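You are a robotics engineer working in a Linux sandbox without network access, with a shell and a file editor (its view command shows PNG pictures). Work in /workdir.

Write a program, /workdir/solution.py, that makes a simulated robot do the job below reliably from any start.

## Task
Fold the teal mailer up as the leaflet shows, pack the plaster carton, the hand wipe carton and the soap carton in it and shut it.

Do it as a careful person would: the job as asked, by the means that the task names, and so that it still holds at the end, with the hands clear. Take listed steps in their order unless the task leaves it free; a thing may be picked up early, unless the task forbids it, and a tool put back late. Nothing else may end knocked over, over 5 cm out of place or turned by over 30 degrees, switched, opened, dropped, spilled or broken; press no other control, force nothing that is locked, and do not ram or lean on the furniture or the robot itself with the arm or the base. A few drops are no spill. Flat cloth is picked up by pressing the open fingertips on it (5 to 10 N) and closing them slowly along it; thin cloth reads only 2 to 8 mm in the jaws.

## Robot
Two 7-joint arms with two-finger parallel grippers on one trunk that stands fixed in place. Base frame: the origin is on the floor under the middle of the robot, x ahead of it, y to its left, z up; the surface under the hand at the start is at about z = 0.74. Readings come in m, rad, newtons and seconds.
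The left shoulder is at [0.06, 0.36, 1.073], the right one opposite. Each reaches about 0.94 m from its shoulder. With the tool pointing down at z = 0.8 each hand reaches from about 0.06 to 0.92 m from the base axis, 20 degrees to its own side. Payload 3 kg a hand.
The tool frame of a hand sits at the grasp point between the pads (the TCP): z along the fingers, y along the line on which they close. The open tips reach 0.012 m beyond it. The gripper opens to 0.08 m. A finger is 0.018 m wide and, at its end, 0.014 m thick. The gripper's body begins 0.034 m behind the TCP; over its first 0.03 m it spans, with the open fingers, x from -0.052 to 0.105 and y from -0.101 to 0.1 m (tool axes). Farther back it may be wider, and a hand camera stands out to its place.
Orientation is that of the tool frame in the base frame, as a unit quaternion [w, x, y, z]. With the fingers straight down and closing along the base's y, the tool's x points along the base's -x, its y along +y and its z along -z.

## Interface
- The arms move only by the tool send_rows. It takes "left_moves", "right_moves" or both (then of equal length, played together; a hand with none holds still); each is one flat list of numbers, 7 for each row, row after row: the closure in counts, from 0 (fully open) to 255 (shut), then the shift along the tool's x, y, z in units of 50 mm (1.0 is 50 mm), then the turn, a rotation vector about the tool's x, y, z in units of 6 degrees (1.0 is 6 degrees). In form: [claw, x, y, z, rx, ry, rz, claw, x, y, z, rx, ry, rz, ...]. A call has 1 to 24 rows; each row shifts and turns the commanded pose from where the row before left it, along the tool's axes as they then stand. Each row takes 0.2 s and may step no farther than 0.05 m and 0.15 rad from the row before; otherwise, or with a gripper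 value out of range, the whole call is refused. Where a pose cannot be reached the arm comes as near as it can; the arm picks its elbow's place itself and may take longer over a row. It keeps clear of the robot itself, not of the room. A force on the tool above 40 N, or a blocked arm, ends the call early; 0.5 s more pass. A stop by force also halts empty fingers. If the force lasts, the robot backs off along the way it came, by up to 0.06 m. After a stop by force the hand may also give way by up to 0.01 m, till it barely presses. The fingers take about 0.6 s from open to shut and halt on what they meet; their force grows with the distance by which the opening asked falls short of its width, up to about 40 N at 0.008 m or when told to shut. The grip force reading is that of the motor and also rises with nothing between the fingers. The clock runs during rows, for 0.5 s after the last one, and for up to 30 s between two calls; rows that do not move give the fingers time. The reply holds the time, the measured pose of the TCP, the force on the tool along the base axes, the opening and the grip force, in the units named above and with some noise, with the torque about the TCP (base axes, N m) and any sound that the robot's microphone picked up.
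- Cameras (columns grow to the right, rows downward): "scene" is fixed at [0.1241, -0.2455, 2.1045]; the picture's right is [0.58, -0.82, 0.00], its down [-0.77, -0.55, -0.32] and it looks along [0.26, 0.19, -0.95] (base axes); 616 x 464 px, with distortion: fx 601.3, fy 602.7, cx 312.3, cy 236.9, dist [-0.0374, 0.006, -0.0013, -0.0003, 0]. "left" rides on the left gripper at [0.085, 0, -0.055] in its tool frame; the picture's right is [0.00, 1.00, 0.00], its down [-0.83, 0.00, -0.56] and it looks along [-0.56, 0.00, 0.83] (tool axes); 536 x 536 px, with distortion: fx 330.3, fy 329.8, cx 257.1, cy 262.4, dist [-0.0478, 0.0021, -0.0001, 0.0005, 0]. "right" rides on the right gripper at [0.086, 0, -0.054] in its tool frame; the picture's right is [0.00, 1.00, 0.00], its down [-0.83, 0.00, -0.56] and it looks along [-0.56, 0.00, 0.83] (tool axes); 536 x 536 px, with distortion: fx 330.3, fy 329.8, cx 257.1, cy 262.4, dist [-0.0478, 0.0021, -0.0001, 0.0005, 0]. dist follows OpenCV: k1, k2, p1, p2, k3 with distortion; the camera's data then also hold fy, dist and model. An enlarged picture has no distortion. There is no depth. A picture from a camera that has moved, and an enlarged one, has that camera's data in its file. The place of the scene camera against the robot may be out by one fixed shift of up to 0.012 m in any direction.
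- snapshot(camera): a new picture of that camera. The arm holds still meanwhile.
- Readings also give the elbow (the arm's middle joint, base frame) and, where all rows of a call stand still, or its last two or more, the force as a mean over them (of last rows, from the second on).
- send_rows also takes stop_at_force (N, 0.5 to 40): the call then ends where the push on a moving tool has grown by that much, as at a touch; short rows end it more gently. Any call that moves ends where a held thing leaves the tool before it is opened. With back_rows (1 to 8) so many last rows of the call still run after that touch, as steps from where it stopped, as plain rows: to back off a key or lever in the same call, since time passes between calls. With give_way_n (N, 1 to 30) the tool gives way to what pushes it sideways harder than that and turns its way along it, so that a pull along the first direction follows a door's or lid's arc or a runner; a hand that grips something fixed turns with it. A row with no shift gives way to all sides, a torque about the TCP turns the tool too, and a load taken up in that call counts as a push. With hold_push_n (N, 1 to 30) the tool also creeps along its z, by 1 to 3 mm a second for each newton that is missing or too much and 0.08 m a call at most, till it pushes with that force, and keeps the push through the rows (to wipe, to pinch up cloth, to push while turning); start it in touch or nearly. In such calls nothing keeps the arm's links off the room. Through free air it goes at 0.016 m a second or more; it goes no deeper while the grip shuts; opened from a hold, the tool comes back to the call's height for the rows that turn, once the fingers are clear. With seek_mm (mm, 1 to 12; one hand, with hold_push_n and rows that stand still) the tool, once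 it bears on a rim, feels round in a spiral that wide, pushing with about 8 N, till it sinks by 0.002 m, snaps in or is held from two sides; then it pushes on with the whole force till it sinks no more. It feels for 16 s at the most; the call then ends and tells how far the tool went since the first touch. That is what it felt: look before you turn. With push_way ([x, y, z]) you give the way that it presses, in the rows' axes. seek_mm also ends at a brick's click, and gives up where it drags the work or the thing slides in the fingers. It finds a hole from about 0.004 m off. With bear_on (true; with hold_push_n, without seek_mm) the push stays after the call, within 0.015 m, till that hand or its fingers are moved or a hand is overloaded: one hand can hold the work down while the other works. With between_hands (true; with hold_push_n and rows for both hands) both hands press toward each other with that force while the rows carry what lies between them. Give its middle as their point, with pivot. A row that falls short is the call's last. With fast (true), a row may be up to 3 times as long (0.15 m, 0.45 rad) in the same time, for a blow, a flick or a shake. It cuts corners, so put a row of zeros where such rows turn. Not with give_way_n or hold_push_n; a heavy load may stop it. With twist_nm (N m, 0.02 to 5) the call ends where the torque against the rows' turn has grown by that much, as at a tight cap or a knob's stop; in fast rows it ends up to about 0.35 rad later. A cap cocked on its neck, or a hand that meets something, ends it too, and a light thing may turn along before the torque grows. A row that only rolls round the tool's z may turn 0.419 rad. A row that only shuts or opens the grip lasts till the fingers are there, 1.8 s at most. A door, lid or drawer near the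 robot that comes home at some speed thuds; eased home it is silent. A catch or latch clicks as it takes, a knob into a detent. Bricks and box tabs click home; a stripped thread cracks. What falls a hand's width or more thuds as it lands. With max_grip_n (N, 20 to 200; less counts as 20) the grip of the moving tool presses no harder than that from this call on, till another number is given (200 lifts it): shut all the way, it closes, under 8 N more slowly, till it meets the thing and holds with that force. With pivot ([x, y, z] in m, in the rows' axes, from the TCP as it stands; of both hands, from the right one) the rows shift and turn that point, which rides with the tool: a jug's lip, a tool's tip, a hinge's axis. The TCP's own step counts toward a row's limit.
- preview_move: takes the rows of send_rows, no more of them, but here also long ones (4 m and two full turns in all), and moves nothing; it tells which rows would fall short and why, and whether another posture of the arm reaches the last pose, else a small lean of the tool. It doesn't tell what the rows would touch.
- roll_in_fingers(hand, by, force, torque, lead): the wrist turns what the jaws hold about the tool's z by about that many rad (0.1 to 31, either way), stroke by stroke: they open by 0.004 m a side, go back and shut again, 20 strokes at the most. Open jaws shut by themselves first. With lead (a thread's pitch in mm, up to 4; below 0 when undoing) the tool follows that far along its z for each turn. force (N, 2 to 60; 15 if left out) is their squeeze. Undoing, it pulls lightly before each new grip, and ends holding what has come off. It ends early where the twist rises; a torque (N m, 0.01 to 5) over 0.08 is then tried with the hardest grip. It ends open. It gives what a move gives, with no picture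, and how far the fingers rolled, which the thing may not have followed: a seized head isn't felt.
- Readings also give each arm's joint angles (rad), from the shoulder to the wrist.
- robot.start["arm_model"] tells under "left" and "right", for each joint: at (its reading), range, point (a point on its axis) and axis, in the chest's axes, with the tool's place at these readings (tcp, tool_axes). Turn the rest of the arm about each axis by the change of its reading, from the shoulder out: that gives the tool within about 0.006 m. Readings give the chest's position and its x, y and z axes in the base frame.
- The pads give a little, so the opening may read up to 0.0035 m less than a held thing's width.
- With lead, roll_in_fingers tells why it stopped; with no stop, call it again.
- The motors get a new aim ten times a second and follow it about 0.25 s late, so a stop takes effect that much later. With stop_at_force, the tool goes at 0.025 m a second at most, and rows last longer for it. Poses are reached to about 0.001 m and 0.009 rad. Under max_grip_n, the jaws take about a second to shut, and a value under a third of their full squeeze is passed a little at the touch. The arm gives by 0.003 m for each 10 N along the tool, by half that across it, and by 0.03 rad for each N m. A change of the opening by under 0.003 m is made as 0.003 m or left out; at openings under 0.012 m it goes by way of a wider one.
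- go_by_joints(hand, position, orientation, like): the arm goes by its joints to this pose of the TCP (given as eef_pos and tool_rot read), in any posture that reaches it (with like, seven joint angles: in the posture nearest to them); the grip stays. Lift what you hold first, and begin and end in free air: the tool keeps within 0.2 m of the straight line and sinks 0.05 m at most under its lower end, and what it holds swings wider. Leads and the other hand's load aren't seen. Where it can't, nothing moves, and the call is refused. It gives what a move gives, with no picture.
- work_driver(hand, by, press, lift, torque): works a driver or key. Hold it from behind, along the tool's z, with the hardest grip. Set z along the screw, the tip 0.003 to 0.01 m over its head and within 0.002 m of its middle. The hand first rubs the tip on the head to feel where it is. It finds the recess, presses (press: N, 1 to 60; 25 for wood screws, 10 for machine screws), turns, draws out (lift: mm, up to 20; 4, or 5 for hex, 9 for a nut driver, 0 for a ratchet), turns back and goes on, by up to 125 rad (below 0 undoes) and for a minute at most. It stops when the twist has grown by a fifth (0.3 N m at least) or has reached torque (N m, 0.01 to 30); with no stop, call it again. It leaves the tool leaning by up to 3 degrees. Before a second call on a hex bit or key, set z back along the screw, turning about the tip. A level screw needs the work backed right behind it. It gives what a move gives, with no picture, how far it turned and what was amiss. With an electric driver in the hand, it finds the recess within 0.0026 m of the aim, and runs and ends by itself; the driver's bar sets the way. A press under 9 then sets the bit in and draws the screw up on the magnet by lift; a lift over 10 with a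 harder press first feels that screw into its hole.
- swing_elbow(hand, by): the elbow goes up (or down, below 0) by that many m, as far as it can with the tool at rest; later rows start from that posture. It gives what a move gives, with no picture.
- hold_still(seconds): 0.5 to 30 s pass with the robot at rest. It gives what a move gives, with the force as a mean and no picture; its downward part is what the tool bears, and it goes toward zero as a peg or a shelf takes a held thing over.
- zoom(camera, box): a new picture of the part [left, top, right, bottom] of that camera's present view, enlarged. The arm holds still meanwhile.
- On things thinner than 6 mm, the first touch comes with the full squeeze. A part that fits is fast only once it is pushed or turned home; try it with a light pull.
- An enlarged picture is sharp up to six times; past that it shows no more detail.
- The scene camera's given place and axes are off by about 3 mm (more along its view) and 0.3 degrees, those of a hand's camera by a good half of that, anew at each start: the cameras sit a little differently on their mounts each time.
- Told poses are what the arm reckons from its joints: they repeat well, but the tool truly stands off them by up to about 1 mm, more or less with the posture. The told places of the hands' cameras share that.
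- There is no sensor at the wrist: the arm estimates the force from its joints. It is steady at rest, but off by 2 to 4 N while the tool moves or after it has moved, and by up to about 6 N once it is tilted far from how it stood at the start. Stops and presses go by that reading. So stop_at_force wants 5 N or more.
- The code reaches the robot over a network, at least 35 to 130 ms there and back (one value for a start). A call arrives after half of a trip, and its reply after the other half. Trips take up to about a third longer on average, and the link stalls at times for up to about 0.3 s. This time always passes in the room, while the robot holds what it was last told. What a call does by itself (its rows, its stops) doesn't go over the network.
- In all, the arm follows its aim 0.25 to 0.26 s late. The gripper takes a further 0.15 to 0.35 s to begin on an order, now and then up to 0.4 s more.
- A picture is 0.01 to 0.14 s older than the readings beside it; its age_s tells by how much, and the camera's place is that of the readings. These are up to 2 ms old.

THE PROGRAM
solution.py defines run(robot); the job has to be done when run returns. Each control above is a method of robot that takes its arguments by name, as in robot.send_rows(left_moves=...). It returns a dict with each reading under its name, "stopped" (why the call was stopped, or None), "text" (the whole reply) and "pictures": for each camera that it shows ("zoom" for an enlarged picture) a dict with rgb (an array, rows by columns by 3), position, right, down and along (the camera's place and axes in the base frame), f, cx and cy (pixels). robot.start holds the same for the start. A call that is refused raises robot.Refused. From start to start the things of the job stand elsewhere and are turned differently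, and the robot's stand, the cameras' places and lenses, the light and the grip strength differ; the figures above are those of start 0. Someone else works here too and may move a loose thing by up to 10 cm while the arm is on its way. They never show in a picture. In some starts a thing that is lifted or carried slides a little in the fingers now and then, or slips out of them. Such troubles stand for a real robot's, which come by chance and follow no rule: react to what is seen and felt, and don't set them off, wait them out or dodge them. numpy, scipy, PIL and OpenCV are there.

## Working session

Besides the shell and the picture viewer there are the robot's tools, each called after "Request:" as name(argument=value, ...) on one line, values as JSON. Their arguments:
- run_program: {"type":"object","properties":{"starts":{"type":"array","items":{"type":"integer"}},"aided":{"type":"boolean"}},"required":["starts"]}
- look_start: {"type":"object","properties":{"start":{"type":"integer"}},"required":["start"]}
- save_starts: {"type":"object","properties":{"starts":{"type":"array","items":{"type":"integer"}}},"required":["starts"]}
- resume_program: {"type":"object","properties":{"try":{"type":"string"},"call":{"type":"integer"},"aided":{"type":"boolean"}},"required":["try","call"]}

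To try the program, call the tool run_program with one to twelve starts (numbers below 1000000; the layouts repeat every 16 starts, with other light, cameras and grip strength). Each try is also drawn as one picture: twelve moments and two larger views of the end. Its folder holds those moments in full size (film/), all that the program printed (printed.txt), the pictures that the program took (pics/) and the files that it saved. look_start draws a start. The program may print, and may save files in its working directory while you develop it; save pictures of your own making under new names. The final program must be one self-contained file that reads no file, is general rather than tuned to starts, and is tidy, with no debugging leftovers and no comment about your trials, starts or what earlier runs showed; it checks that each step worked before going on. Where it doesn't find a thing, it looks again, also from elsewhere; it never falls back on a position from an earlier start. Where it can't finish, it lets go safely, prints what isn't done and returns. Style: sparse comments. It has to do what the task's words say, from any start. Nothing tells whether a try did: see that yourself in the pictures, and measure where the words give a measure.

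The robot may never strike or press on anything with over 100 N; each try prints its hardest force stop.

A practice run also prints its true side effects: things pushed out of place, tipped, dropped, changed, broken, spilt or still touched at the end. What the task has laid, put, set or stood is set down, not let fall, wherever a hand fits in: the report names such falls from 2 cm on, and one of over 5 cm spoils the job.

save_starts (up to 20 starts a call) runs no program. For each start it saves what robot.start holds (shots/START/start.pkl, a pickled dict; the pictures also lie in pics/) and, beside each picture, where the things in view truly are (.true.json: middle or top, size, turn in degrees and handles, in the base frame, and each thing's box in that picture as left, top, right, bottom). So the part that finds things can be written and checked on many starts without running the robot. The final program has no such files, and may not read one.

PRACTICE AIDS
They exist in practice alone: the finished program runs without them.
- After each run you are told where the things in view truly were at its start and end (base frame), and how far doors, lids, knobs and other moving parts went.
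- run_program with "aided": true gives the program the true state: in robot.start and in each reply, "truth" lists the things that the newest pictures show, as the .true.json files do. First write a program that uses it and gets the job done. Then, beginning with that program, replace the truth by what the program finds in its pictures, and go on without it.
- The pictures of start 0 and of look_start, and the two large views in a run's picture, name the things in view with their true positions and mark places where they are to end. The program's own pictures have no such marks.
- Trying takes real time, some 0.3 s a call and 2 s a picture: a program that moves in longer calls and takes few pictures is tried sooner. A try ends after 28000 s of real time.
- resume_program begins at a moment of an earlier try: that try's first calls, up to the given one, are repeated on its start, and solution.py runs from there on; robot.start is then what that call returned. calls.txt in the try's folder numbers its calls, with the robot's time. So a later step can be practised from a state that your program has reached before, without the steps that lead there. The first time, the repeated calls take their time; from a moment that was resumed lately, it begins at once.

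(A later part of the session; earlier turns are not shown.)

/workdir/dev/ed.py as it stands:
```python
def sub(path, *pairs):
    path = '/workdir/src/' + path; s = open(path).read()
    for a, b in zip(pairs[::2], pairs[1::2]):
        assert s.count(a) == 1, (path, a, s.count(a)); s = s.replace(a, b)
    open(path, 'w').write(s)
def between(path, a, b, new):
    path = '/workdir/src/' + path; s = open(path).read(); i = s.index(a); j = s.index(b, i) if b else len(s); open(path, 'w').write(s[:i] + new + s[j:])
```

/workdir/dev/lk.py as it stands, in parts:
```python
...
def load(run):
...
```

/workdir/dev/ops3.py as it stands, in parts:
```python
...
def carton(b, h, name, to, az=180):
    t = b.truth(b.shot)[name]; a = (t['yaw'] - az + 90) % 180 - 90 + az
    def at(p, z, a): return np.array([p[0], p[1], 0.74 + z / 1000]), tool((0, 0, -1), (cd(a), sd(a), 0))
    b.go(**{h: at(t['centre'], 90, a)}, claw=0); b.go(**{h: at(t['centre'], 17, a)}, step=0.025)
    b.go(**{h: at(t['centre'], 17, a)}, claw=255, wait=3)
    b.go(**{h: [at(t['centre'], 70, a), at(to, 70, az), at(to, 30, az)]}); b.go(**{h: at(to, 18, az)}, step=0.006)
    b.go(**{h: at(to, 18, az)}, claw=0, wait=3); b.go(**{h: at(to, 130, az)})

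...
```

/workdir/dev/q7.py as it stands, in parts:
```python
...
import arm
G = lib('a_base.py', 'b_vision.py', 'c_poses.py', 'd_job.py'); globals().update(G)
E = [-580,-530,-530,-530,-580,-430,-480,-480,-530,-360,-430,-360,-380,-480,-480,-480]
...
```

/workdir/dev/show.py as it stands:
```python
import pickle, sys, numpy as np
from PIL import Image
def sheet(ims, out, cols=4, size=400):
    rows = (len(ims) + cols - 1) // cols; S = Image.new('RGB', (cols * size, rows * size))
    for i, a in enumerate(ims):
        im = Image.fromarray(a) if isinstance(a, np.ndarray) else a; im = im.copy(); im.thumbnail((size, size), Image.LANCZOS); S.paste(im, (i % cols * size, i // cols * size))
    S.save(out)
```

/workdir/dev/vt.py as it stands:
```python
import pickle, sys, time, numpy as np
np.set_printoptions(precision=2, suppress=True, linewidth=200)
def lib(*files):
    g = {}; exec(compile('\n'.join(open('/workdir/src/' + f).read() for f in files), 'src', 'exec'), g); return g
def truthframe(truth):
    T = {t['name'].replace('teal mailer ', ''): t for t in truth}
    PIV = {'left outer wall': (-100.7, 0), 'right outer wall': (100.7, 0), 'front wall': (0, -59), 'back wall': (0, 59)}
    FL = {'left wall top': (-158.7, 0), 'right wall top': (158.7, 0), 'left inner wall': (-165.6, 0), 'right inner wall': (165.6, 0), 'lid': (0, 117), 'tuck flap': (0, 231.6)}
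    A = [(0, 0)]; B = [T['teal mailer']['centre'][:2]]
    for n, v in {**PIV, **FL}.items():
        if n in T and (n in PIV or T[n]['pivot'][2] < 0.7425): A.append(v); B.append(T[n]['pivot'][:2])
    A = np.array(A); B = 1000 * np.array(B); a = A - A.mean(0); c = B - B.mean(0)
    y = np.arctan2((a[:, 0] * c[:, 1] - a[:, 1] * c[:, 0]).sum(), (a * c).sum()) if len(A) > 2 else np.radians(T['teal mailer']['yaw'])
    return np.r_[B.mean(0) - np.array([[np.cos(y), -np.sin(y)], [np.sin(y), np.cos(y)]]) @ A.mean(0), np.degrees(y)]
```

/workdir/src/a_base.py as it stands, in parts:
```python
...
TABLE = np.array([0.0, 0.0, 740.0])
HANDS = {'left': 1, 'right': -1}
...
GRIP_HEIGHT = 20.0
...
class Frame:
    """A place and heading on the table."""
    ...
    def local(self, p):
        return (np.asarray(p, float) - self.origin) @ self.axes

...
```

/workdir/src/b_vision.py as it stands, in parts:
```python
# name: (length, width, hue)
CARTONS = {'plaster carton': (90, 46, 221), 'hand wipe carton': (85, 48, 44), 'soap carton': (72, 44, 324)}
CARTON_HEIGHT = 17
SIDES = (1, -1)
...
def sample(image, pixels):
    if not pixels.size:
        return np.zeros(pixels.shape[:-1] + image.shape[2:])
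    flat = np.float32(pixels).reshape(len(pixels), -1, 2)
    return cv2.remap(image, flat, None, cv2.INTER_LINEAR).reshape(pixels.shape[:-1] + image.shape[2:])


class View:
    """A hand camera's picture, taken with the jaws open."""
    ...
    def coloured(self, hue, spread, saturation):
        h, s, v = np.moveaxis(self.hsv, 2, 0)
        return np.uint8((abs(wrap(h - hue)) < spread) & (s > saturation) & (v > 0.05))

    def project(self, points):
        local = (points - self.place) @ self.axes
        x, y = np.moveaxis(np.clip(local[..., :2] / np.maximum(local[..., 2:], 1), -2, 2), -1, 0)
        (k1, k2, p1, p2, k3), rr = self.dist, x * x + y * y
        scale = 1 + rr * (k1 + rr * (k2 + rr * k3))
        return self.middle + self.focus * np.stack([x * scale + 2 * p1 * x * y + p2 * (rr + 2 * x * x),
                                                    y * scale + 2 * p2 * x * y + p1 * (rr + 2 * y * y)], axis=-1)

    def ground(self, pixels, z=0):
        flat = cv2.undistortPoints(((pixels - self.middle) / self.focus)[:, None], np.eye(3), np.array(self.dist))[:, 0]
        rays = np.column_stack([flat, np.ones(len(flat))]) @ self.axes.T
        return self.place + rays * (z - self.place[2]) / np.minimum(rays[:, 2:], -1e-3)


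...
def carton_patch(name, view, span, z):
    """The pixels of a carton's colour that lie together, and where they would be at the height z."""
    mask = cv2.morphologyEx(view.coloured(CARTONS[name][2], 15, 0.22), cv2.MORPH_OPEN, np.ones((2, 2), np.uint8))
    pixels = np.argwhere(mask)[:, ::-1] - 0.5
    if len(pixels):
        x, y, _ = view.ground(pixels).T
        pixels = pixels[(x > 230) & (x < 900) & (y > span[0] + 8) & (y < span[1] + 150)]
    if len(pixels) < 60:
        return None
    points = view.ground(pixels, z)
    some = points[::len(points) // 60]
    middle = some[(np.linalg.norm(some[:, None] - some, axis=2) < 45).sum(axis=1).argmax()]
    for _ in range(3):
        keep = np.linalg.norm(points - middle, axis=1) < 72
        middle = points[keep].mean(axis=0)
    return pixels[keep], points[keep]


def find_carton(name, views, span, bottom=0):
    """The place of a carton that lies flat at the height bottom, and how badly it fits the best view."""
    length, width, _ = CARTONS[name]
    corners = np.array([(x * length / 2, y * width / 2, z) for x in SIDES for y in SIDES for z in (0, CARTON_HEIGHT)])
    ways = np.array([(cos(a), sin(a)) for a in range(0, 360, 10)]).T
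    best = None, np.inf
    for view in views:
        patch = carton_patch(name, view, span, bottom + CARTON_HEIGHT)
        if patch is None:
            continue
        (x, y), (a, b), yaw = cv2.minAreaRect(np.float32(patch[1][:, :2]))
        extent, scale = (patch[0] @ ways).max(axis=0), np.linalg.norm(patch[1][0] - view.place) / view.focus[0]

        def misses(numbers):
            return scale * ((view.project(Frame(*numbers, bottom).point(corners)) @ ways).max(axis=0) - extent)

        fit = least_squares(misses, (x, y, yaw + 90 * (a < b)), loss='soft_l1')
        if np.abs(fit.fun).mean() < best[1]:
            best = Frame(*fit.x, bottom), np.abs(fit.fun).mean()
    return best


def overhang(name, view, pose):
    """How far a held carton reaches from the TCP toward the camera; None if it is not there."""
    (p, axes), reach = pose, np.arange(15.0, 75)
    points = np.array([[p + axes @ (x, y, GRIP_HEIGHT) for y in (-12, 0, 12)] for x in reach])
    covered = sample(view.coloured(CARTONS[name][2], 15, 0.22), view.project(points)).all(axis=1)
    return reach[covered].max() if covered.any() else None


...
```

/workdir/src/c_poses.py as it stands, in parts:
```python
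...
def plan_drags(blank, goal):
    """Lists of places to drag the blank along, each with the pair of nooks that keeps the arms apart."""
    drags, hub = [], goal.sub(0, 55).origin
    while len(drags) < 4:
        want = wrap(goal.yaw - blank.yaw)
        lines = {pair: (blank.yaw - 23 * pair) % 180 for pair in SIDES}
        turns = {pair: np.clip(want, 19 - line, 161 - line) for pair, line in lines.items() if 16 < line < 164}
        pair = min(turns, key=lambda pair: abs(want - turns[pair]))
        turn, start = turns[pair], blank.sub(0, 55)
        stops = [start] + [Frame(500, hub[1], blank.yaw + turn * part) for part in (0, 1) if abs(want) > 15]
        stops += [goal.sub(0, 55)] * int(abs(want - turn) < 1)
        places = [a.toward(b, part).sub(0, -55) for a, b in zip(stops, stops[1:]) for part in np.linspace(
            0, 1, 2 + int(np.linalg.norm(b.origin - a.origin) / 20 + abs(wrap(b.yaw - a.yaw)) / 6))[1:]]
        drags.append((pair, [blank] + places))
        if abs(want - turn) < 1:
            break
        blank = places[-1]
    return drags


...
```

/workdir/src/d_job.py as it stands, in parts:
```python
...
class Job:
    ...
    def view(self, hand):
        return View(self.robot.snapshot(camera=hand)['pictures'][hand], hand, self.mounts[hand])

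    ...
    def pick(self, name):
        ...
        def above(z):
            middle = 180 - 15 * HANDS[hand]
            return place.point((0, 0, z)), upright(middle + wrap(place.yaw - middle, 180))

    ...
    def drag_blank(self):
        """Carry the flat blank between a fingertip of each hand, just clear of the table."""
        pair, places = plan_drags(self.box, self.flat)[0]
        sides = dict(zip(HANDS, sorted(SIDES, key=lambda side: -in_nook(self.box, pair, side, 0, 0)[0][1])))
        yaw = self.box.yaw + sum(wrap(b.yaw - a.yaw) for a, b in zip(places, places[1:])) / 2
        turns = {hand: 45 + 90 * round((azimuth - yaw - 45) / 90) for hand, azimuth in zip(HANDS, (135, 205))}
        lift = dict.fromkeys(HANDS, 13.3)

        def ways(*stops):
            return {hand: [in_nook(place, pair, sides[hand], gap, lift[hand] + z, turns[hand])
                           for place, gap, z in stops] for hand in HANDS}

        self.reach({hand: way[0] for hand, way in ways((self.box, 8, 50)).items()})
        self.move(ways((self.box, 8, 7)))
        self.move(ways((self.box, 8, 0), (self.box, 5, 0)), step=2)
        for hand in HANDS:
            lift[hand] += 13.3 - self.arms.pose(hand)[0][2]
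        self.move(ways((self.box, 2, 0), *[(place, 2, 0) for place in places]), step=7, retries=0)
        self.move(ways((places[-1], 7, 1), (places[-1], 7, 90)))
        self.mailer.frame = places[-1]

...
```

```bash
cd /workdir
cp -r src tmp/src_ctx12 && python3 - <<'EOF'
import sys; sys.path.insert(0, 'dev')
from ed import *
sub('c_poses.py', "turns = {pair: np.clip(want, 19 - line, 161 - line) for pair, line in lines.items() if 16 < line < 164}",
    "turns = {pair: np.clip(want, max(-80, 19 - line), min(80, 161 - line))\n                 for pair, line in lines.items() if 16 < line < 164}",
    '"""Lists of places to drag the blank along, each with the pair of nooks that keeps the arms apart."""',
    '"""Lists of places to drag the blank along, within the wrists\' range, and the nooks that keep the arms apart."""')
sub('d_job.py', "zip(HANDS, (135, 205))", "zip(HANDS, (97, 205))", "middle = 180 - 15 * HANDS[hand]", "middle = 165 - 30 * HANDS[hand]")
sub('b_vision.py', """# name: (length, width, hue)
CARTONS = {'plaster carton': (90, 46, 221), 'hand wipe carton': (85, 48, 44), 'soap carton': (72, 44, 324)}""",
"""# name: (length, width, hue, least saturation)
CARTONS = {'plaster carton': (90, 46, 221, 0.17), 'hand wipe carton': (85, 48, 44, 0.22),
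           'soap carton': (72, 44, 324, 0.11)}""",
"""    def project(self, points):""", """    def carton(self, name):
        return self.coloured(CARTONS[name][2], 15, CARTONS[name][3])

    def project(self, points):""",
"cv2.morphologyEx(view.coloured(CARTONS[name][2], 15, 0.22), cv2", "cv2.morphologyEx(view.carton(name), cv2",
"length, width, _ = CARTONS[name]", "length, width = CARTONS[name][:2]",
"""    points = np.array([[p + axes @ (x, y, GRIP_HEIGHT) for y in (-12, 0, 12)] for x in reach])
    covered = sample(view.coloured(CARTONS[name][2], 15, 0.22), view.project(points)).all(axis=1)
""", """    points = np.array([[[p + axes @ (x, s * y, GRIP_HEIGHT) for y in range(8, 23, 2)] for s in SIDES] for x in reach])
    covered = sample(view.carton(name), view.project(points)).any(axis=2).all(axis=1)
""")
EOF
python3 dev/q7.py "(97,205)"; cat dev/cm.py; cat dev/pk.py | head -40
```

```text
0  | turn  -79  l az 120.. 41 q7 -1.4..0.4 m7 1.71 m2 0.20  r az 210..131 q7 0.5..2.4 m7 1.27 m4 0.23 | turn  -16  l az 131..115 q7 0.5..1.0 m7 1.09 m2 0.39  r az 221..205 q7 0.2..0.5 m7 2.26 m2 0.34
1  | turn  -80  l az 161.. 81 q7 -0.6..1.3 m7 0.79 m2 0.30  r az 251..171 q7 -0.4..1.3 m7 1.72 m2 0.31 | turn  -40  l az  81.. 41 q7 -1.4..-0.5 m7 2.24 m2 0.20  r az 261..221 q7 -0.3..0.8 m7 1.78 m4 0.23 | turn  -16  l az 131..115 q7 0.5..1.0 m7 1.09 m2 0.39  r az 221..205 q7 0.2..0.5 m7 2.26 m2 0.34
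2  | turn  -12  l az 143..131 q7 0.2..0.5 m7 1.60 m2 0.20  r az 233..221 q7 0.4..0.8 m7 2.45 m4 0.23 | turn  -16  l az 131..115 q7 0.5..1.0 m7 1.09 m2 0.39  r az 221..205 q7 0.2..0.5 m7 2.26 m2 0.34
3  | turn   75  l az  40..115 q7 -1.2..0.6 m7 1.44 m2 0.36  r az 130..205 q7 0.4..2.3 m7 1.39 m4 0.27
4  | turn   51  l az  64..115 q7 -0.6..0.7 m7 1.41 m2 0.33  r az 154..205 q7 0.4..1.6 m7 2.08 m2 0.35
5  | turn   78  l az  37..115 q7 -1.5..0.6 m7 1.46 m2 0.34  r az 127..205 q7 0.5..2.5 m7 1.14 m2 0.34
6  | turn  -32  l az  73.. 41 q7 -1.4..-0.5 m7 2.26 m2 0.22  r az 253..221 q7 -0.0..0.9 m7 2.04 m4 0.24 | turn  -16  l az 131..115 q7 0.5..1.0 m7 1.10 m2 0.40  r az 221..205 q7 0.2..0.6 m7 2.29 m2 0.33
7  | turn   40  l az  75..115 q7 -0.3..0.6 m7 1.45 m2 0.40  r az 165..205 q7 0.5..1.5 m7 2.17 m2 0.35
8  | turn  -52  l az  93.. 41 q7 -1.4..-0.3 m7 2.24 m2 0.20  r az 273..221 q7 -0.5..0.8 m7 1.55 m4 0.23 | turn  -16  l az 131..115 q7 0.5..1.0 m7 1.09 m2 0.39  r az 221..205 q7 0.2..0.5 m7 2.26 m2 0.34
9  | turn   80  l az  44..124 q7 -1.5..0.5 m7 1.61 m2 0.28  r az 134..214 q7 0.7..2.6 m7 1.03 m2 0.39 | turn   80  l az  34..114 q7 -1.3..0.6 m7 1.51 m2 0.38  r az 124..204 q7 0.7..2.6 m7 1.01 m2 0.36 | turn    1  l az 114..115 q7 0.5..0.6 m7 1.51 m2 0.43  r az 204..205 q7 0.6..0.7 m7 2.65 m2 0.34
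10  | turn   39  l az  76..115 q7 -0.6..0.6 m7 1.49 m2 0.42  r az 166..205 q7 0.5..1.5 m7 2.12 m2 0.34
11  | turn   67  l az  48..115 q7 -1.3..0.6 m7 1.49 m2 0.38  r az 138..205 q7 0.6..2.3 m7 1.39 m2 0.34
12  | turn   -3  l az 118..115 q7 0.3..0.5 m7 1.55 m2 0.43  r az 208..205 q7 0.4..0.6 m7 2.52 m2 0.25
13  | turn  -16  l az 131..115 q7 0.5..1.0 m7 1.10 m2 0.37  r az 221..205 q7 0.1..0.6 m7 2.21 m2 0.34
14  | turn   80  l az  99..179 q7 -0.4..1.6 m7 0.44 m2 0.31  r az 189..269 q7 -0.5..1.6 m7 1.60 m4 0.28 | turn   26  l az  89..115 q7 0.0..0.7 m7 1.42 m2 0.40  r az 179..205 q7 0.5..1.1 m7 2.54 m2 0.35
15  | turn  -80  l az 130.. 50 q7 -1.2..0.5 m7 1.54 m2 0.24  r az 220..140 q7 0.2..2.2 m7 1.45 m2 0.28 | turn  -25  l az 140..115 q7 0.5..1.1 m7 0.93 m2 0.39  r az 230..205 q7 0.0..0.6 m7 2.12 m2 0.32
import sys; sys.path.insert(0, '/workdir/dev')
from lk import *
import glob
from multiprocessing import Pool
cv2.setNumThreads(1)
TH = (0.22, 0.16, 0.12, 0.09)
def one(d):
    L = pickle.load(open(d + '/log.pkl', 'rb')); out = []
    if not L['looks']: return out
    l = L['looks'][0]
    real = View.coloured
    for s in L['shots']:
        v = View(s['pic'], s['cam'], np.array(l['mounts'][s['cam']]))
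        near = v.place[2] < 200
        if not near and s['n'] > 20: continue
        for name in CARTONS:
            r = []
            for th in TH:
                v.coloured = lambda h, sp, sa: real(v, h, sp, th)
                f, m = find_carton(name, [v], l['span'])
                r.append((m, *(f.origin[:2] if f else (0, 0))))
            r = np.array(r)
            if not np.isfinite(r[0, 0]): 
                if np.isfinite(r[-1, 0]): out.append((d, s['n'], name, 'ghost', r))
                continue
            px = v.project(np.array([[*r[0, 1:], 17]]))[0]
            if near and not (abs(px[0] - 260) < 60 and 150 < px[1] < 330): continue
            out.append((d, s['n'], name, 'near' if near else 'far', r))
    return out
if __name__ == '__main__':
    D = sorted(x[:-8] for x in glob.glob('/workdir/runs/0[89]*/log.pkl') if x.split('/')[3][:3] >= '082')
    with Pool(3) as p: R = sum(p.map(one, D, 1), [])
    pickle.dump(R, open('/workdir/tmp/cm.pkl', 'wb'))
    np.set_printoptions(precision=2, suppress=True)
    for name in CARTONS:
        for kind in ('near', 'far'):
            M = np.array([r[4][:, 0] for r in R if r[2] == name and r[3] == kind])
            print(name, kind, len(M), 'med', np.median(M, 0), 'q90', np.quantile(M, 0.9, 0), 'q98', np.quantile(M, 0.98, 0), '>3', (M > 3).sum(0))
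        print(' ghosts', np.sum([np.isfinite(r[4][:, 0]) for r in R if r[2] == name and r[3] == 'ghost'], 0))
import sys; sys.path.insert(0, '/workdir/dev')
from vt import *
from show import sheet
globals().update(lib('a_base.py', 'b_vision.py', 'c_poses.py'))
L = pickle.load(open('/workdir/runs/%s/log.pkl' % sys.argv[1], 'rb')); lk = L['looks'][-1]; ims = []
for s in L['shots']:
    if int(sys.argv[2]) <= s['n'] <= int(sys.argv[3]) and not any(s['n'] in l['shots'] for l in L['looks']):
        v = View(s['pic'], s['cam'], np.array(lk['mounts'][s['cam']])); ims.append(s['pic']['rgb']); o = ''
        for t in s['truth']:
            if t['name'] in CARTONS and np.linalg.norm(1000 * np.array(t['centre'][:2]) - v.place[:2]) < 130:
                f, m = find_carton(t['name'], [v], lk['span'], 1000 * t['centre'][2] - 748.5)
                o += ' | %s true %s %.0f tilt %s' % (t['name'][:4], 1000 * np.array(t['centre']) - TABLE, t['yaw'], t.get('tilt')) + (' seen %s %.0f miss %.1f' % (f.origin[:2].round(), f.yaw, m) if f else '')
        print(s['n'], s['cam'], v.place.round(), o)
sheet(ims, '/workdir/tmp/pk.png', 4, 300)
```

```bash
cd /workdir && python3 - <<'EOF'
import sys; sys.path.insert(0, 'dev')
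from ed import *
sub('c_poses.py', "stops += [goal.sub(0, 55)] * int(abs(want - turn) < 1)", "stops += [goal.sub(0, 55)] * int(abs(want - turn) < 3)", "        if abs(want - turn) < 1:\n", "        if abs(want - turn) < 3:\n")
EOF
cat > dev/ib.py <<'EOF'
import sys; sys.path.insert(0, '/workdir/dev')
from vt import *
import glob, cv2
globals().update(lib('a_base.py', 'b_vision.py', 'c_poses.py'))
for d in sorted(glob.glob('/workdir/runs/0[89]*/log.pkl')):
    L = pickle.load(open(d, 'rb')); S = {s['n']: s for s in L['shots']}
    for l in L['looks']:
        if not l['found'] or not l['true'] or l['found'][3]['inner', -1] < 160 or l['found'][3]['lid'] > 5: continue
        views = [View(S[n]['pic'], S[n]['cam'], np.array(l['mounts'][S[n]['cam']])) for n in l['shots']]
        T = {t['name']: t for n in l['shots'] for t in S[n]['truth']}; B = Frame(*l['found'][:3]); o = ''
        for name in CARTONS:
            if name not in T: continue
            c = 1000 * np.array(T[name]['centre']) - TABLE; p = B.local(c)
            if abs(p[0]) > 95 or abs(p[1]) > 55: continue
            f, m = find_carton(name, views, l['span'], 3)
            o += ' | %s %s z%.0f' % (name[:4], p[:2].round(), c[2]) + (' err %s m%.1f' % ((B.local(f.origin) - p)[:2].round(1), m) if f else ' none')
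        if o: print(d.split('/')[3], l['shots'][-1], o)
EOF
python3 dev/ib.py | head -70
```

```text
081_start1 261  | plas [-42.   6.] z11 err [-3.7 -0.5] m0.9
081_start1 279  | plas [-60.   5.] z11 err [-5.5  0.2] m1.6 | hand [-12.  13.] z11 err [-4.1  0.2] m1.6
081_start1 298  | plas [-60.   5.] z11 err [-4.9 -0.2] m1.7 | hand [-12.  13.] z11 err [-3.9  0. ] m1.5 | soap [38.  9.] z11 err [-4.6  0.4] m2.4
081_start1 317  | plas [-59.   5.] z11 err [-6.2  0.1] m1.7 | hand [-12.  12.] z11 err [5.3 1.4] m2.2 | soap [39. 10.] z11 err [5.6 1.9] m2.6
081_start1 337  | plas [-60.   5.] z11 err [-5.9  0. ] m1.6 | hand [-12.  12.] z11 err [8.6 0.1] m4.6 | soap [39. 10.] z11 err [5.  1.8] m2.4
081_start1 348  | plas [-62.   6.] z11 err [-4.   8.5] m2.7 | hand [-13.  14.] z11 err [ 3.9 -5.5] m5.0 | soap [37. 12.] z11 err [-1.2  5.3] m1.8
081_start10 264  | plas [-40.  -7.] z11 err [-1.7 -0.3] m1.0
081_start10 282  | plas [-59.  -8.] z11 err [-2.8 -0.3] m1.9 | hand [-11.   1.] z11 err [ -1.2 -23.7] m8.6
081_start10 300  | plas [-58.  -8.] z11 err [-3.1 -0.6] m2.1 | hand [-11.   1.] z11 err [ -2.6 -23.3] m9.0 | soap [41.  5.] z11 err [7.9 1. ] m2.3
081_start10 319  | plas [-58.  -8.] z11 err [-6.3 -0.1] m2.4 | hand [-11.   0.] z11 err [ -5.  -20.7] m10.0 | soap [42.  5.] z11 err [7.3 1.2] m2.4
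081_start10 339  | plas [-57.  -9.] z11 err [-6.8  0.5] m2.3 | hand [-11.  -0.] z11 err [ -3.2 -21.9] m13.3 | soap [42.  4.] z11 err [6.7 1.4] m2.4
081_start10 350  | plas [-58.  -6.] z11 err [-4.1 22.6] m6.1 | hand [-10.   4.] z11 err [ 5.6 -1.8] m7.0 | soap [42.  7.] z11 err [-0.5  4.6] m1.7
081_start4 251  | plas [-41.  -8.] z11 err [-3.1 -1. ] m0.9
081_start4 261  | plas [-41.  -8.] z11 err [-3.8 -1.1] m1.2
081_start4 274  | plas [-41.  -7.] z11 err [-3.8 -1. ] m1.0
081_start4 287  | plas [-41.  -8.] z11 err [-2.9 -0.9] m0.9
081_start4 300  | plas [-41.  -8.] z11 err [-3.2 -0.6] m1.0
081_start4 303  | plas [-41.  -8.] z11 err [-3. -1.] m1.1
081_start4 316  | plas [-41.  -8.] z11 err [-3.4 -0.8] m0.8
081_start4 329  | plas [-41.  -8.] z11 err [-3.2 -1.1] m1.0
081_start4 342  | plas [-41.  -8.] z11 err [-3.2 -1.2] m0.9
081_start4 355  | plas [-41.  -7.] z11 err [-3.8 -1.3] m1.0
081_start4 358  | plas [-41.  -7.] z11 err [-3.8 -1.2] m1.0
081_start4 371  | plas [-41.  -7.] z11 err [-3.2 -1.1] m1.0
081_start4 384  | plas [-41.  -8.] z11 err [-3.1 -1.2] m0.8
081_start4 397  | plas [-41.  -8.] z11 err [-2.8 -1.3] m0.7
081_start4 410  | plas [-41.  -8.] z11 err [-3.3 -1.1] m1.0
084_start4 254  | plas [-41.  -8.] z11 err [-3.6 -1.2] m0.8
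084_start4 277  | plas [-59.  -8.] z11 err [-3.7 -0.3] m1.9 | hand [-12.   3.] z11 err [  4.8 -23.8] m8.0
084_start4 295  | plas [-60.  -8.] z11 err [-6. -1.] m2.1 | hand [-12.   3.] z11 err [  5.3 -19.2] m7.6 | soap [37.  3.] z11 err [-4.1 -0.7] m2.3
084_start4 314  | plas [-59.  -7.] z11 err [-6.2  0.1] m2.1 | hand [-12.   2.] z11 err [  0.9 -22.2] m8.7 | soap [37.  3.] z11 err [6.3 2.1] m3.0
084_start4 334  | plas [-60.  -7.] z11 err [-7.7 -0.4] m2.4 | hand [-13.   3.] z11 err [  2.5 -22.2] m9.4 | soap [36.  3.] z11 err [6.8 0.6] m2.8
084_start4 345  | plas [-59.  -5.] z11 err [-5.6 20.8] m5.2 | hand [-12.   4.] z11 err [ 16.2 -11.2] m7.2 | soap [38.  5.] z11 err [-1.2  5.2] m1.9
085_start15 281  | plas [-40.  -8.] z11 err [-3.5 -0.8] m0.9
085_start15 299  | plas [-39.  -8.] z11 err [2.9 0.8] m1.2 | hand [12. 13.] z11 err [-4.  -0.4] m1.6
085_start15 317  | plas [-39.  -8.] z11 err [-4.4 -1.6] m1.2 | hand [12. 14.] z11 err [4.4 0.7] m2.6 | soap [46.  8.] z23 err [-5.2 -0.2] m1.0
085_start15 336  | plas [-40.  -7.] z11 err [-4.3 -0.6] m1.2 | hand [12. 13.] z11 err [ 2.5 -3.7] m6.2 | soap [46.  8.] z23 err [-3.9 -1.4] m2.8
085_start15 356  | plas [-40.  -8.] z11 err [-3.7 -0.5] m1.4 | hand [12. 12.] z11 err [2.7 3.9] m2.9 | soap [53.  8.] z21 err [-3.8 -0.1] m3.4
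085_start15 367  | plas [-39.  -6.] z11 err [-4.4 16.3] m4.6 | hand [11. 14.] z11 err [ 7.6 -9.6] m8.2 | soap [55.  9.] z20 err [1.1 7.6] m1.7
085_start15 378  | plas [-39.  -6.] z11 err [-3.2 16.4] m4.5 | hand [11. 14.] z11 err [ 6.2 -7.4] m7.6 | soap [57.  9.] z20 err [1.1 9.1] m1.8
085_start2 261  | plas [-40.   3.] z11 err [-3.6  0.1] m0.8
085_start2 279  | plas [-57.   2.] z11 err [-5.8 -0.1] m1.8 | hand [-10.  -7.] z11 err [3.5 0.8] m1.9
085_start2 297  | plas [-58.   2.] z11 err [-4.6  0.1] m1.9 | hand [-10.  -7.] z11 err [ -0.8 -13.4] m8.6 | soap [ 40. -11.] z11 err [-3.5  0.5] m1.7
085_start2 316  | plas [-57.   1.] z11 err [-5.1  0.8] m2.0 | hand [-10.  -7.] z11 err [ -3.6 -13.8] m10.0 | soap [ 40. -12.] z11 err [-3.2  0.8] m1.8
085_start2 336  | plas [-57.   2.] z11 err [-5.6  1. ] m1.8 | hand [-10.  -5.] z11 err [  0.5 -15.4] m11.5 | soap [ 41. -10.] z11 err [-4.3  0.1] m2.0
085_start2 347  | plas [-59.   4.] z11 err [-2.8 10.9] m2.9 | hand [-11.  -3.] z11 err [0.1 8.6] m2.8 | soap [39. -7.] z11 err [-0.3 11.8] m3.7
086_start19 289  | plas [-40.   4.] z11 err [-3.9 -0.3] m0.8
086_start19 307  | plas [-58.   3.] z11 err [-6.5 -0.5] m2.2 | hand [-11.   5.] z11 err [  1.4 -16.4] m7.6
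086_start19 325  | plas [-59.   4.] z11 err [-6.8 -0.7] m2.1 | hand [-11.   5.] z11 err [ -2.7 -19. ] m7.8 | soap [39.  1.] z11 err [-4.6 -1. ] m1.9
086_start19 344  | plas [-57.   2.] z11 err [-7.8 -0.1] m1.9 | hand [-10.   4.] z11 err [ -1.3 -24.4] m8.9 | soap [40. -1.] z11 err [-4.6 -1.4] m2.1
086_start19 364  | plas [-57.   1.] z11 err [-7.8 -0.3] m2.3 | hand [-10.   4.] z11 err [ -2.5 -23.7] m10.9 | soap [41. -2.] z11 err [-4.6 -1.2] m2.1
086_start19 375  | plas [-59.   3.] z11 err [-6. 15.] m3.7 | hand [-12.   5.] z11 err [3.4 0.6] m5.9 | soap [39. -1.] z11 err [-0.9  8.4] m2.0
086_start22 289  | plas [-42.   3.] z11 err [-2.9 -1. ] m1.0
086_start22 307  | plas [-60.   3.] z11 err [-3.4 -0.8] m1.9 | hand [-12.  -8.] z11 err [ -2.9 -13.8] m6.7
086_start22 325  | plas [-60.   3.] z11 err [-2.9 -0.9] m2.0 | hand [-12.  -8.] z11 err [ -2.6 -13.6] m9.2 | soap [40.  5.] z11 err [-4.9  0. ] m2.1
086_start22 344  | plas [-60.   2.] z11 err [-2.8 -0.8] m1.8 | hand [-12.  -9.] z11 err [ -5.9 -12. ] m10.4 | soap [41.  4.] z11 err [6.  1.1] m2.3
086_start22 364  | plas [-59.   2.] z11 err [-3.9  0.8] m1.8 | hand [-12.  -9.] z11 err [ -3.4 -12.8] m12.8 | soap [40.  4.] z11 err [5.9 0.8] m2.3
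086_start22 375  | plas [-60.   3.] z11 err [-4.6 13. ] m3.6 | hand [-12.  -7.] z11 err [17.2 -2.5] m6.2 | soap [40.  7.] z11 err [-1.2  5.5] m2.2
086_start23 261  | plas [-41.   7.] z11 err [-2.   0.3] m1.2
086_start23 279  | plas [-60.   7.] z11 err [-5.1 -1.1] m2.0 | hand [-12.  12.] z11 err [5.7 0.9] m2.3
086_start23 297  | plas [-60.   7.] z11 err [-4.3 -0.3] m1.9 | hand [-13.  12.] z11 err [-1.2  0.3] m1.4 | soap [39. -7.] z11 err [ 4.8 -1. ] m1.7
086_start23 316  | plas [-59.   7.] z11 err [-4.9 -0.2] m2.0 | hand [-12.  12.] z11 err [ 5.3 -0.4] m2.3 | soap [39. -8.] z11 err [ 6.8 -0.1] m1.7
086_start23 336  | plas [-59.   7.] z11 err [-5.7 -0.9] m2.0 | hand [-12.  11.] z11 err [ 1.1 -1.6] m9.5 | soap [39. -8.] z11 err [ 5.2 -0.1] m1.6
086_start23 347  | plas [-59.  10.] z11 err [-3.9  6.3] m2.5 | hand [-11.  15.] z11 err [-6.7 -6.8] m4.3 | soap [40. -3.] z11 err [0.2 9.1] m3.4
086_start28 276  | plas [-39.   3.] z11 err [-3.3 -0.6] m0.8
086_start28 294  | plas [-59.   3.] z11 err [-5.9  0.1] m1.6 | hand [-11.  11.] z11 err [4.5 0.9] m2.4
086_start28 312  | plas [-59.   3.] z11 err [-5.6 -0.1] m1.5 | hand [-12.  11.] z11 err [5.  0.5] m1.9 | soap [39.  6.] z11 err [-4.3  1.6] m2.2
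086_start28 331  | plas [-58.   3.] z11 err [-6.2  0.2] m1.4 | hand [-10.  10.] z11 err [4.4 1. ] m1.9 | soap [40.  6.] z11 err [7.  1.2] m2.7
086_start28 351  | plas [-58.   2.] z11 err [-6.4  0.6] m1.6 | hand [-10.  11.] z11 err [  0.6 -33.3] m10.1 | soap [40.  7.] z11 err [-4.  -0.1] m2.3
086_start28 362  | plas [-59.   5.] z11 err [-4.2  9.1] m3.1 | hand [-12.  13.] z11 err [ 2.4 -4.4] m6.8 | soap [40.  9.] z11 err [-1.1  2.9] m1.4Exception ignored on flushing sys.stdout:
BrokenPipeError: [Errno 32] Broken pipe
```

```bash
cd /workdir && cat > dev/ib2.py <<'EOF'
import sys; sys.path.insert(0, '/workdir/dev')
from vt import *
from show import sheet
import cv2
globals().update(lib('a_base.py', 'b_vision.py', 'c_poses.py'))
L = pickle.load(open('/workdir/runs/%s/log.pkl' % sys.argv[1], 'rb')); ims = []
for s in L['shots']:
    if any(s['n'] in l['shots'] for l in L['looks']): continue
    lk = [l for l in L['looks'] if l['shots'][-1] < s['n'] and l['found']]
    if not lk: continue
    lk = lk[-1]; B = Frame(*lk['found'][:3]); v = View(s['pic'], s['cam'], np.array(lk['mounts'][s['cam']]))
    if lk['found'][3]['inner', -1] < 160 or abs(B.local(v.place)[0]) > 110: continue
    o = ''; im = s['pic']['rgb'].copy(); T = {t['name']: t for t in s['truth']}
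    for k, name in enumerate(CARTONS):
        c = np.zeros(3); c[k] = 255; m = v.carton(name); im[(m > 0) & (cv2.erode(m, np.ones((3, 3))) == 0)] = c
        f, miss = find_carton(name, [v], lk['span'], 3)
        if f: o += ' | %s %s m%.1f' % (name[:4], B.local(f.origin)[:2].round(1), miss) + (' true %s' % B.local(1000 * np.array(T[name]['centre']) - TABLE).round() if name in T else '')
    ims.append(im); print(s['n'], s['cam'], B.local(v.place).round(), o)
sheet(ims[:8], '/workdir/tmp/pk.png', 4, 400)
EOF
python3 dev/ib2.py 090_start22
```

```text
292 right [ 64. -80. 190.]  | plas [59.4  4.9] m0.8 true [59.  3. 11.] | hand [ 41.6 -53.4] m14.8 true [361.  65.   8.]
294 right [ 62. -79. 145.]  | plas [59.4  5.2] m0.8 true [59.  3. 11.] | hand [ 50.  -50.1] m13.6 true [361.  65.   8.]
339 right [ 25. -82. 206.]  | plas [61.2  5.1] m3.5 true [58.  3. 11.] | hand [ 41.3 -17.2] m16.0 true [23.  3. 23.]
341 right [  55. -101.  144.]  | plas [71.8 11.9] m3.3 true [58.  3. 11.] | hand [ 32.1 -19.9] m11.6 true [23.  3. 23.]
345 right [ 26. -76. 144.]  | plas [64.1  5.8] m3.4 true [58.  3. 11.] | hand [ 46.5 -18.5] m16.7 true [23.  3. 23.]
347 right [  71. -100.  144.]  | plas [56.6  8.9] m3.8 true [58.  3. 11.] | hand [ 32.4 -19.7] m10.5 true [23.  3. 23.]
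371 left [-43. -83. 190.]  | plas [68.5  4.2] m4.7 true [59.  3. 11.] | hand [ 29.5 -32.9] m14.2 true [24.  3. 23.] | soap [-40.1   6.2] m1.2 true [-39.   5.  11.]
373 left [-42. -81. 145.]  | plas [63.9  8.6] m6.8 true [59.  3. 11.] | hand [ 24.8 -13.9] m8.4 true [24.  3. 23.] | soap [-39.8   7. ] m1.0 true [-39.   5.  11.]
379 left [ 38. -84. 109.]  | plas [120.4  10.2] m6.2 true [110.   1.  11.] | hand [ 72.7 -18. ] m8.3 true [75.  2. 23.] | soap [40.3 13.5] m6.4 true [41.  2. 34.]
```

View /workdir/tmp/pk.png

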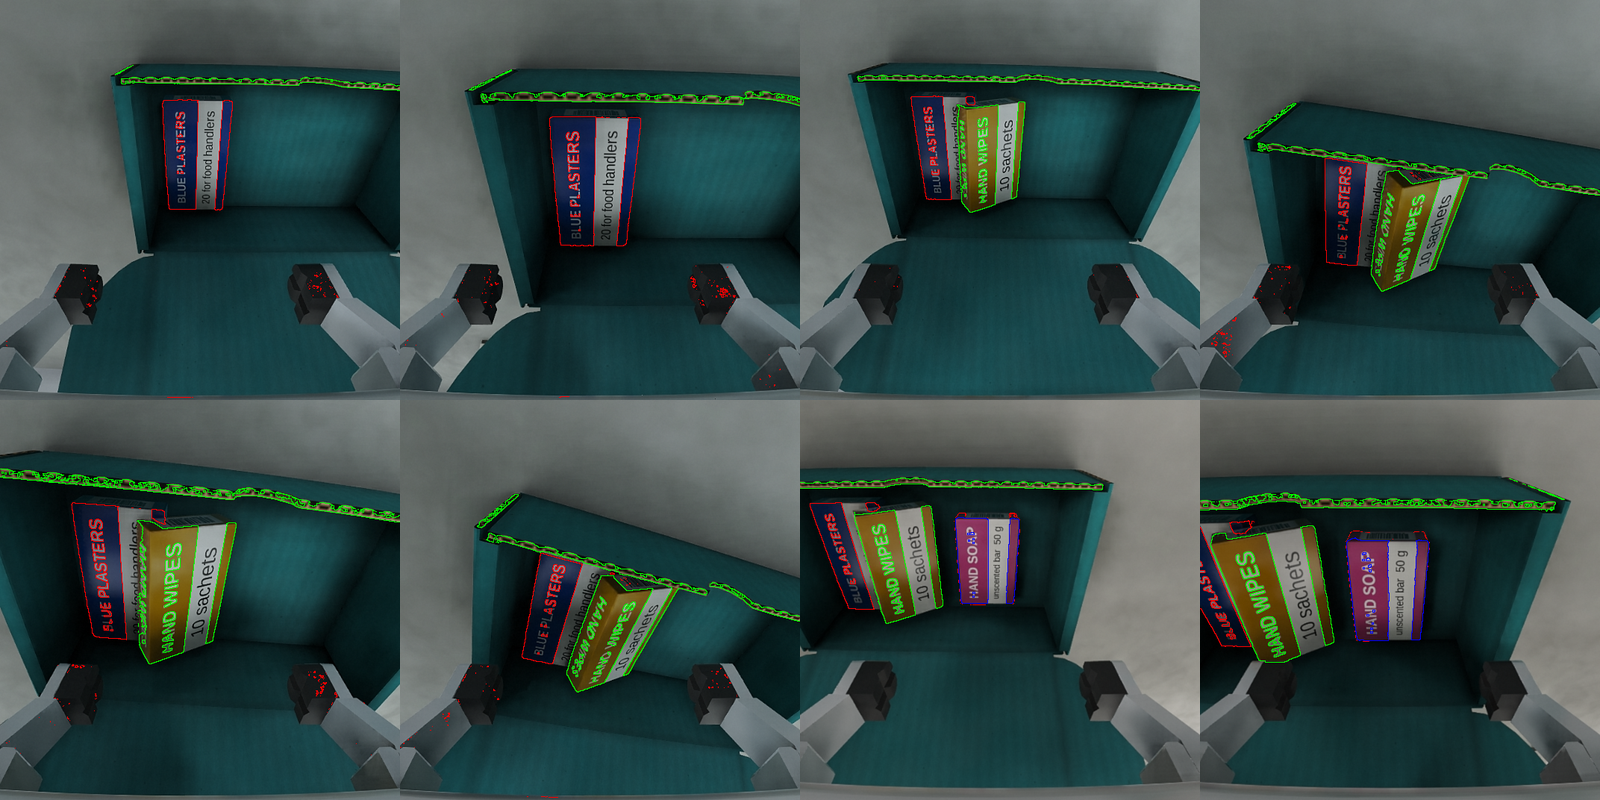

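```bash
cd /workdir && cat > dev/fl.py <<'EOF'
import sys; sys.path.insert(0, '/workdir/dev')
from vt import *
import glob, cv2
globals().update(lib('a_base.py', 'b_vision.py', 'c_poses.py'))
Q = (0.05, 0.25, 0.5, 0.75, 0.98)
for d in sorted(glob.glob('/workdir/runs/0[89]*/log.pkl')):
    L = pickle.load(open(d, 'rb')); S = {s['n']: s for s in L['shots']}; fl = []; wi = []
    for l in L['looks']:
        if not l['found'] or l['found'][3]['inner', -1] < 160 or l['found'][3]['lid'] > 5: continue
        B = Frame(*l['found'][:3])
        for n in l['shots']:
            v = View(S[n]['pic'], S[n]['cam'], np.array(l['mounts'][S[n]['cam']])); m = v.carton('hand wipe carton') > 0
            px = np.argwhere(m)[:, ::-1] * 1.0
            if not len(px): continue
            a, b = B.local(v.ground(px, 59)), B.local(v.ground(px, 20)); h = v.hsv[m]
            fl.append(h[(abs(a[:, 1] + 59) < 4) & (abs(a[:, 0]) < 100)]); wi.append(h[(abs(b[:, 1]) < 35) & (abs(b[:, 0]) < 70)])
    if fl and len(np.vstack(fl)) and len(np.vstack(wi)):
        fl, wi = np.vstack(fl), np.vstack(wi)
        print(d.split('/')[3], 'flute', len(fl), np.quantile(fl[:, 0], Q).round(), np.quantile(fl[:, 1], Q), 'wipes', np.quantile(wi[:, 0], Q).round(), np.quantile(wi[:, 1], Q))
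EOF
python3 dev/fl.py
```

```text
081_start1 flute 3642 [33. 36. 39. 42. 51.] [0.23 0.25 0.28 0.32 0.43] wipes [34. 37. 38. 41. 48.] [0.31 0.48 0.69 0.79 0.91]
081_start10 flute 4309 [32. 35. 37. 40. 49.] [0.23 0.25 0.28 0.32 0.49] wipes [33. 36. 37. 39. 46.] [0.3  0.44 0.66 0.77 0.91]
084_start4 flute 3037 [33. 36. 38. 41. 50.] [0.23 0.25 0.28 0.31 0.64] wipes [35. 38. 40. 41. 45.] [0.3  0.45 0.67 0.79 0.89]
085_start15 flute 3519 [34. 36. 38. 41. 49.] [0.23 0.25 0.28 0.31 0.41] wipes [33. 36. 38. 41. 50.] [0.3  0.48 0.69 0.79 0.91]
085_start2 flute 2570 [34. 36. 38. 41. 49.] [0.22 0.24 0.26 0.29 0.64] wipes [33. 37. 38. 40. 46.] [0.28 0.41 0.6  0.74 0.87]
086_start19 flute 3823 [33. 35. 37. 40. 47.] [0.23 0.25 0.28 0.31 0.46] wipes [34. 37. 38. 40. 44.] [0.29 0.43 0.64 0.76 0.86]
086_start22 flute 3296 [34. 37. 39. 42. 51.] [0.23 0.25 0.27 0.3  0.54] wipes [35. 38. 40. 42. 48.] [0.3  0.47 0.69 0.8  0.91]
086_start23 flute 4215 [32. 34. 36. 39. 49.] [0.23 0.25 0.28 0.31 0.4 ] wipes [33. 36. 37. 39. 47.] [0.29 0.45 0.65 0.76 0.88]
086_start28 flute 3151 [33. 36. 39. 42. 51.] [0.22 0.24 0.27 0.3  0.46] wipes [36. 39. 40. 41. 48.] [0.28 0.44 0.66 0.76 0.9 ]
090_start22 flute 3162 [35. 38. 40. 42. 49.] [0.22 0.24 0.26 0.29 0.36] wipes [35. 39. 40. 42. 47.] [0.29 0.44 0.63 0.77 0.94]
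091_start120 flute 3948 [33. 36. 37. 40. 48.] [0.23 0.25 0.27 0.3  0.49] wipes [34. 36. 38. 40. 45.] [0.29 0.43 0.64 0.76 0.87]
091_start125 flute 3318 [33. 36. 38. 41. 49.] [0.22 0.24 0.26 0.3  0.45] wipes [33. 37. 39. 41. 49.] [0.28 0.41 0.59 0.76 0.89]
091_start126 flute 3223 [33. 36. 39. 42. 51.] [0.22 0.24 0.27 0.31 0.44] wipes [35. 38. 39. 41. 46.] [0.28 0.43 0.64 0.77 0.9 ]
091_start141 flute 3306 [33. 36. 38. 40. 48.] [0.23 0.25 0.27 0.31 0.53] wipes [35. 38. 39. 41. 45.] [0.3  0.45 0.67 0.78 0.9 ]
092_start1001 flute 3509 [34. 36. 38. 41. 49.] [0.22 0.24 0.26 0.29 0.44] wipes [35. 38. 39. 41. 46.] [0.29 0.45 0.68 0.77 0.9 ]
092_start2002 flute 4464 [33. 35. 37. 40. 47.] [0.22 0.24 0.26 0.29 0.37] wipes [33. 36. 37. 40. 48.] [0.29 0.43 0.64 0.76 0.89]
092_start3003 flute 3156 [33. 37. 40. 43. 52.] [0.22 0.24 0.27 0.3  0.53] wipes [35. 38. 40. 41. 46.] [0.28 0.43 0.66 0.77 0.9 ]
092_start4004 flute 7433 [36. 39. 41. 44. 51.] [0.22 0.24 0.25 0.27 0.3 ] wipes [36. 39. 41. 43. 53.] [0.28 0.41 0.58 0.71 0.82]
092_start5005 flute 2849 [34. 37. 39. 41. 49.] [0.22 0.24 0.26 0.29 0.52] wipes [34. 37. 39. 41. 48.] [0.28 0.41 0.6  0.72 0.84]
092_start6006 flute 2699 [34. 37. 39. 42. 50.] [0.22 0.24 0.26 0.3  0.69] wipes [35. 38. 40. 42. 47.] [0.29 0.43 0.63 0.76 0.91]
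```

```bash
cd /workdir && sed -i 's/^TH = .*/TH = (0.22, 0.35, 0.42, 0.5)/' dev/cm.py && timeout 570 python3 dev/cm.py
```

```text
multiprocessing.pool.RemoteTraceback: 
"""
Traceback (most recent call last):
  File "/workdir/dev/cm.py", line 13, in one
    v = View(s['pic'], s['cam'], np.array(l['mounts'][s['cam']]))
                                          ~~~~~~~~~~~^^^^^^^^^^
KeyError: 'scene'
"""

The above exception was the direct cause of the following exception:

Traceback (most recent call last):
  File "/workdir/dev/cm.py", line 32, in <module>
    with Pool(3) as p: R = sum(p.map(one, D, 1), [])
                               ~~~~~^^^^^^^^^^^
KeyError: 'scene'
```

```bash
cd /workdir && sed -i "s/>= '082')/>= '082' and x.split('\/')[3][:3] <= '092')/" dev/cm.py && timeout 570 python3 dev/cm.py
```

```text
plaster carton near 90 med [0.33 0.66 1.03 2.64] q90 [0.93 2.39 5.07 6.87] q98 [12.44  9.65 12.4  12.15] >3 [ 8  8 14 41]
plaster carton far 60 med [1.5  2.63 4.96 6.7 ] q90 [24.64 26.1  28.4  34.48] q98 [36.65 32.96 45.39   nan] >3 [22 28 32 34]
 ghosts 0.0
hand wipe carton near 99 med [0.25 0.49 0.72 2.4 ] q90 [4.13 4.05 5.28 8.85] q98 [13.31 14.02 12.61 14.34] >3 [11 12 15 32]
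hand wipe carton far 66 med [0.69 1.56 2.25 3.57] q90 [14.26 15.07 15.94 18.66] q98 [39.83 40.47 40.86 41.37] >3 [12 17 24 35]
 ghosts 0.0
soap carton near 138 med [ 1.47 10.05 11.52 15.83] q90 [ 4.32 12.12 14.3  16.95] q98 [13.42 15.36 15.88 18.11] >3 [ 56 101 110 127]
soap carton far 59 med [1.32 3.37 6.82  inf] q90 [10.22 18.98   nan   nan] q98 [22.53   nan   nan   nan] >3 [17 31 46 59]
 ghosts 0.0
numpy/lib/_function_base_impl.py:4671: RuntimeWarning: invalid value encountered in subtract
  diff_b_a = subtract(b, a)
numpy/lib/_function_base_impl.py:4674: RuntimeWarning: invalid value encountered in subtract
  subtract(b, diff_b_a * (1 - t), out=lerp_interpolation, where=t >= 0.5,
```

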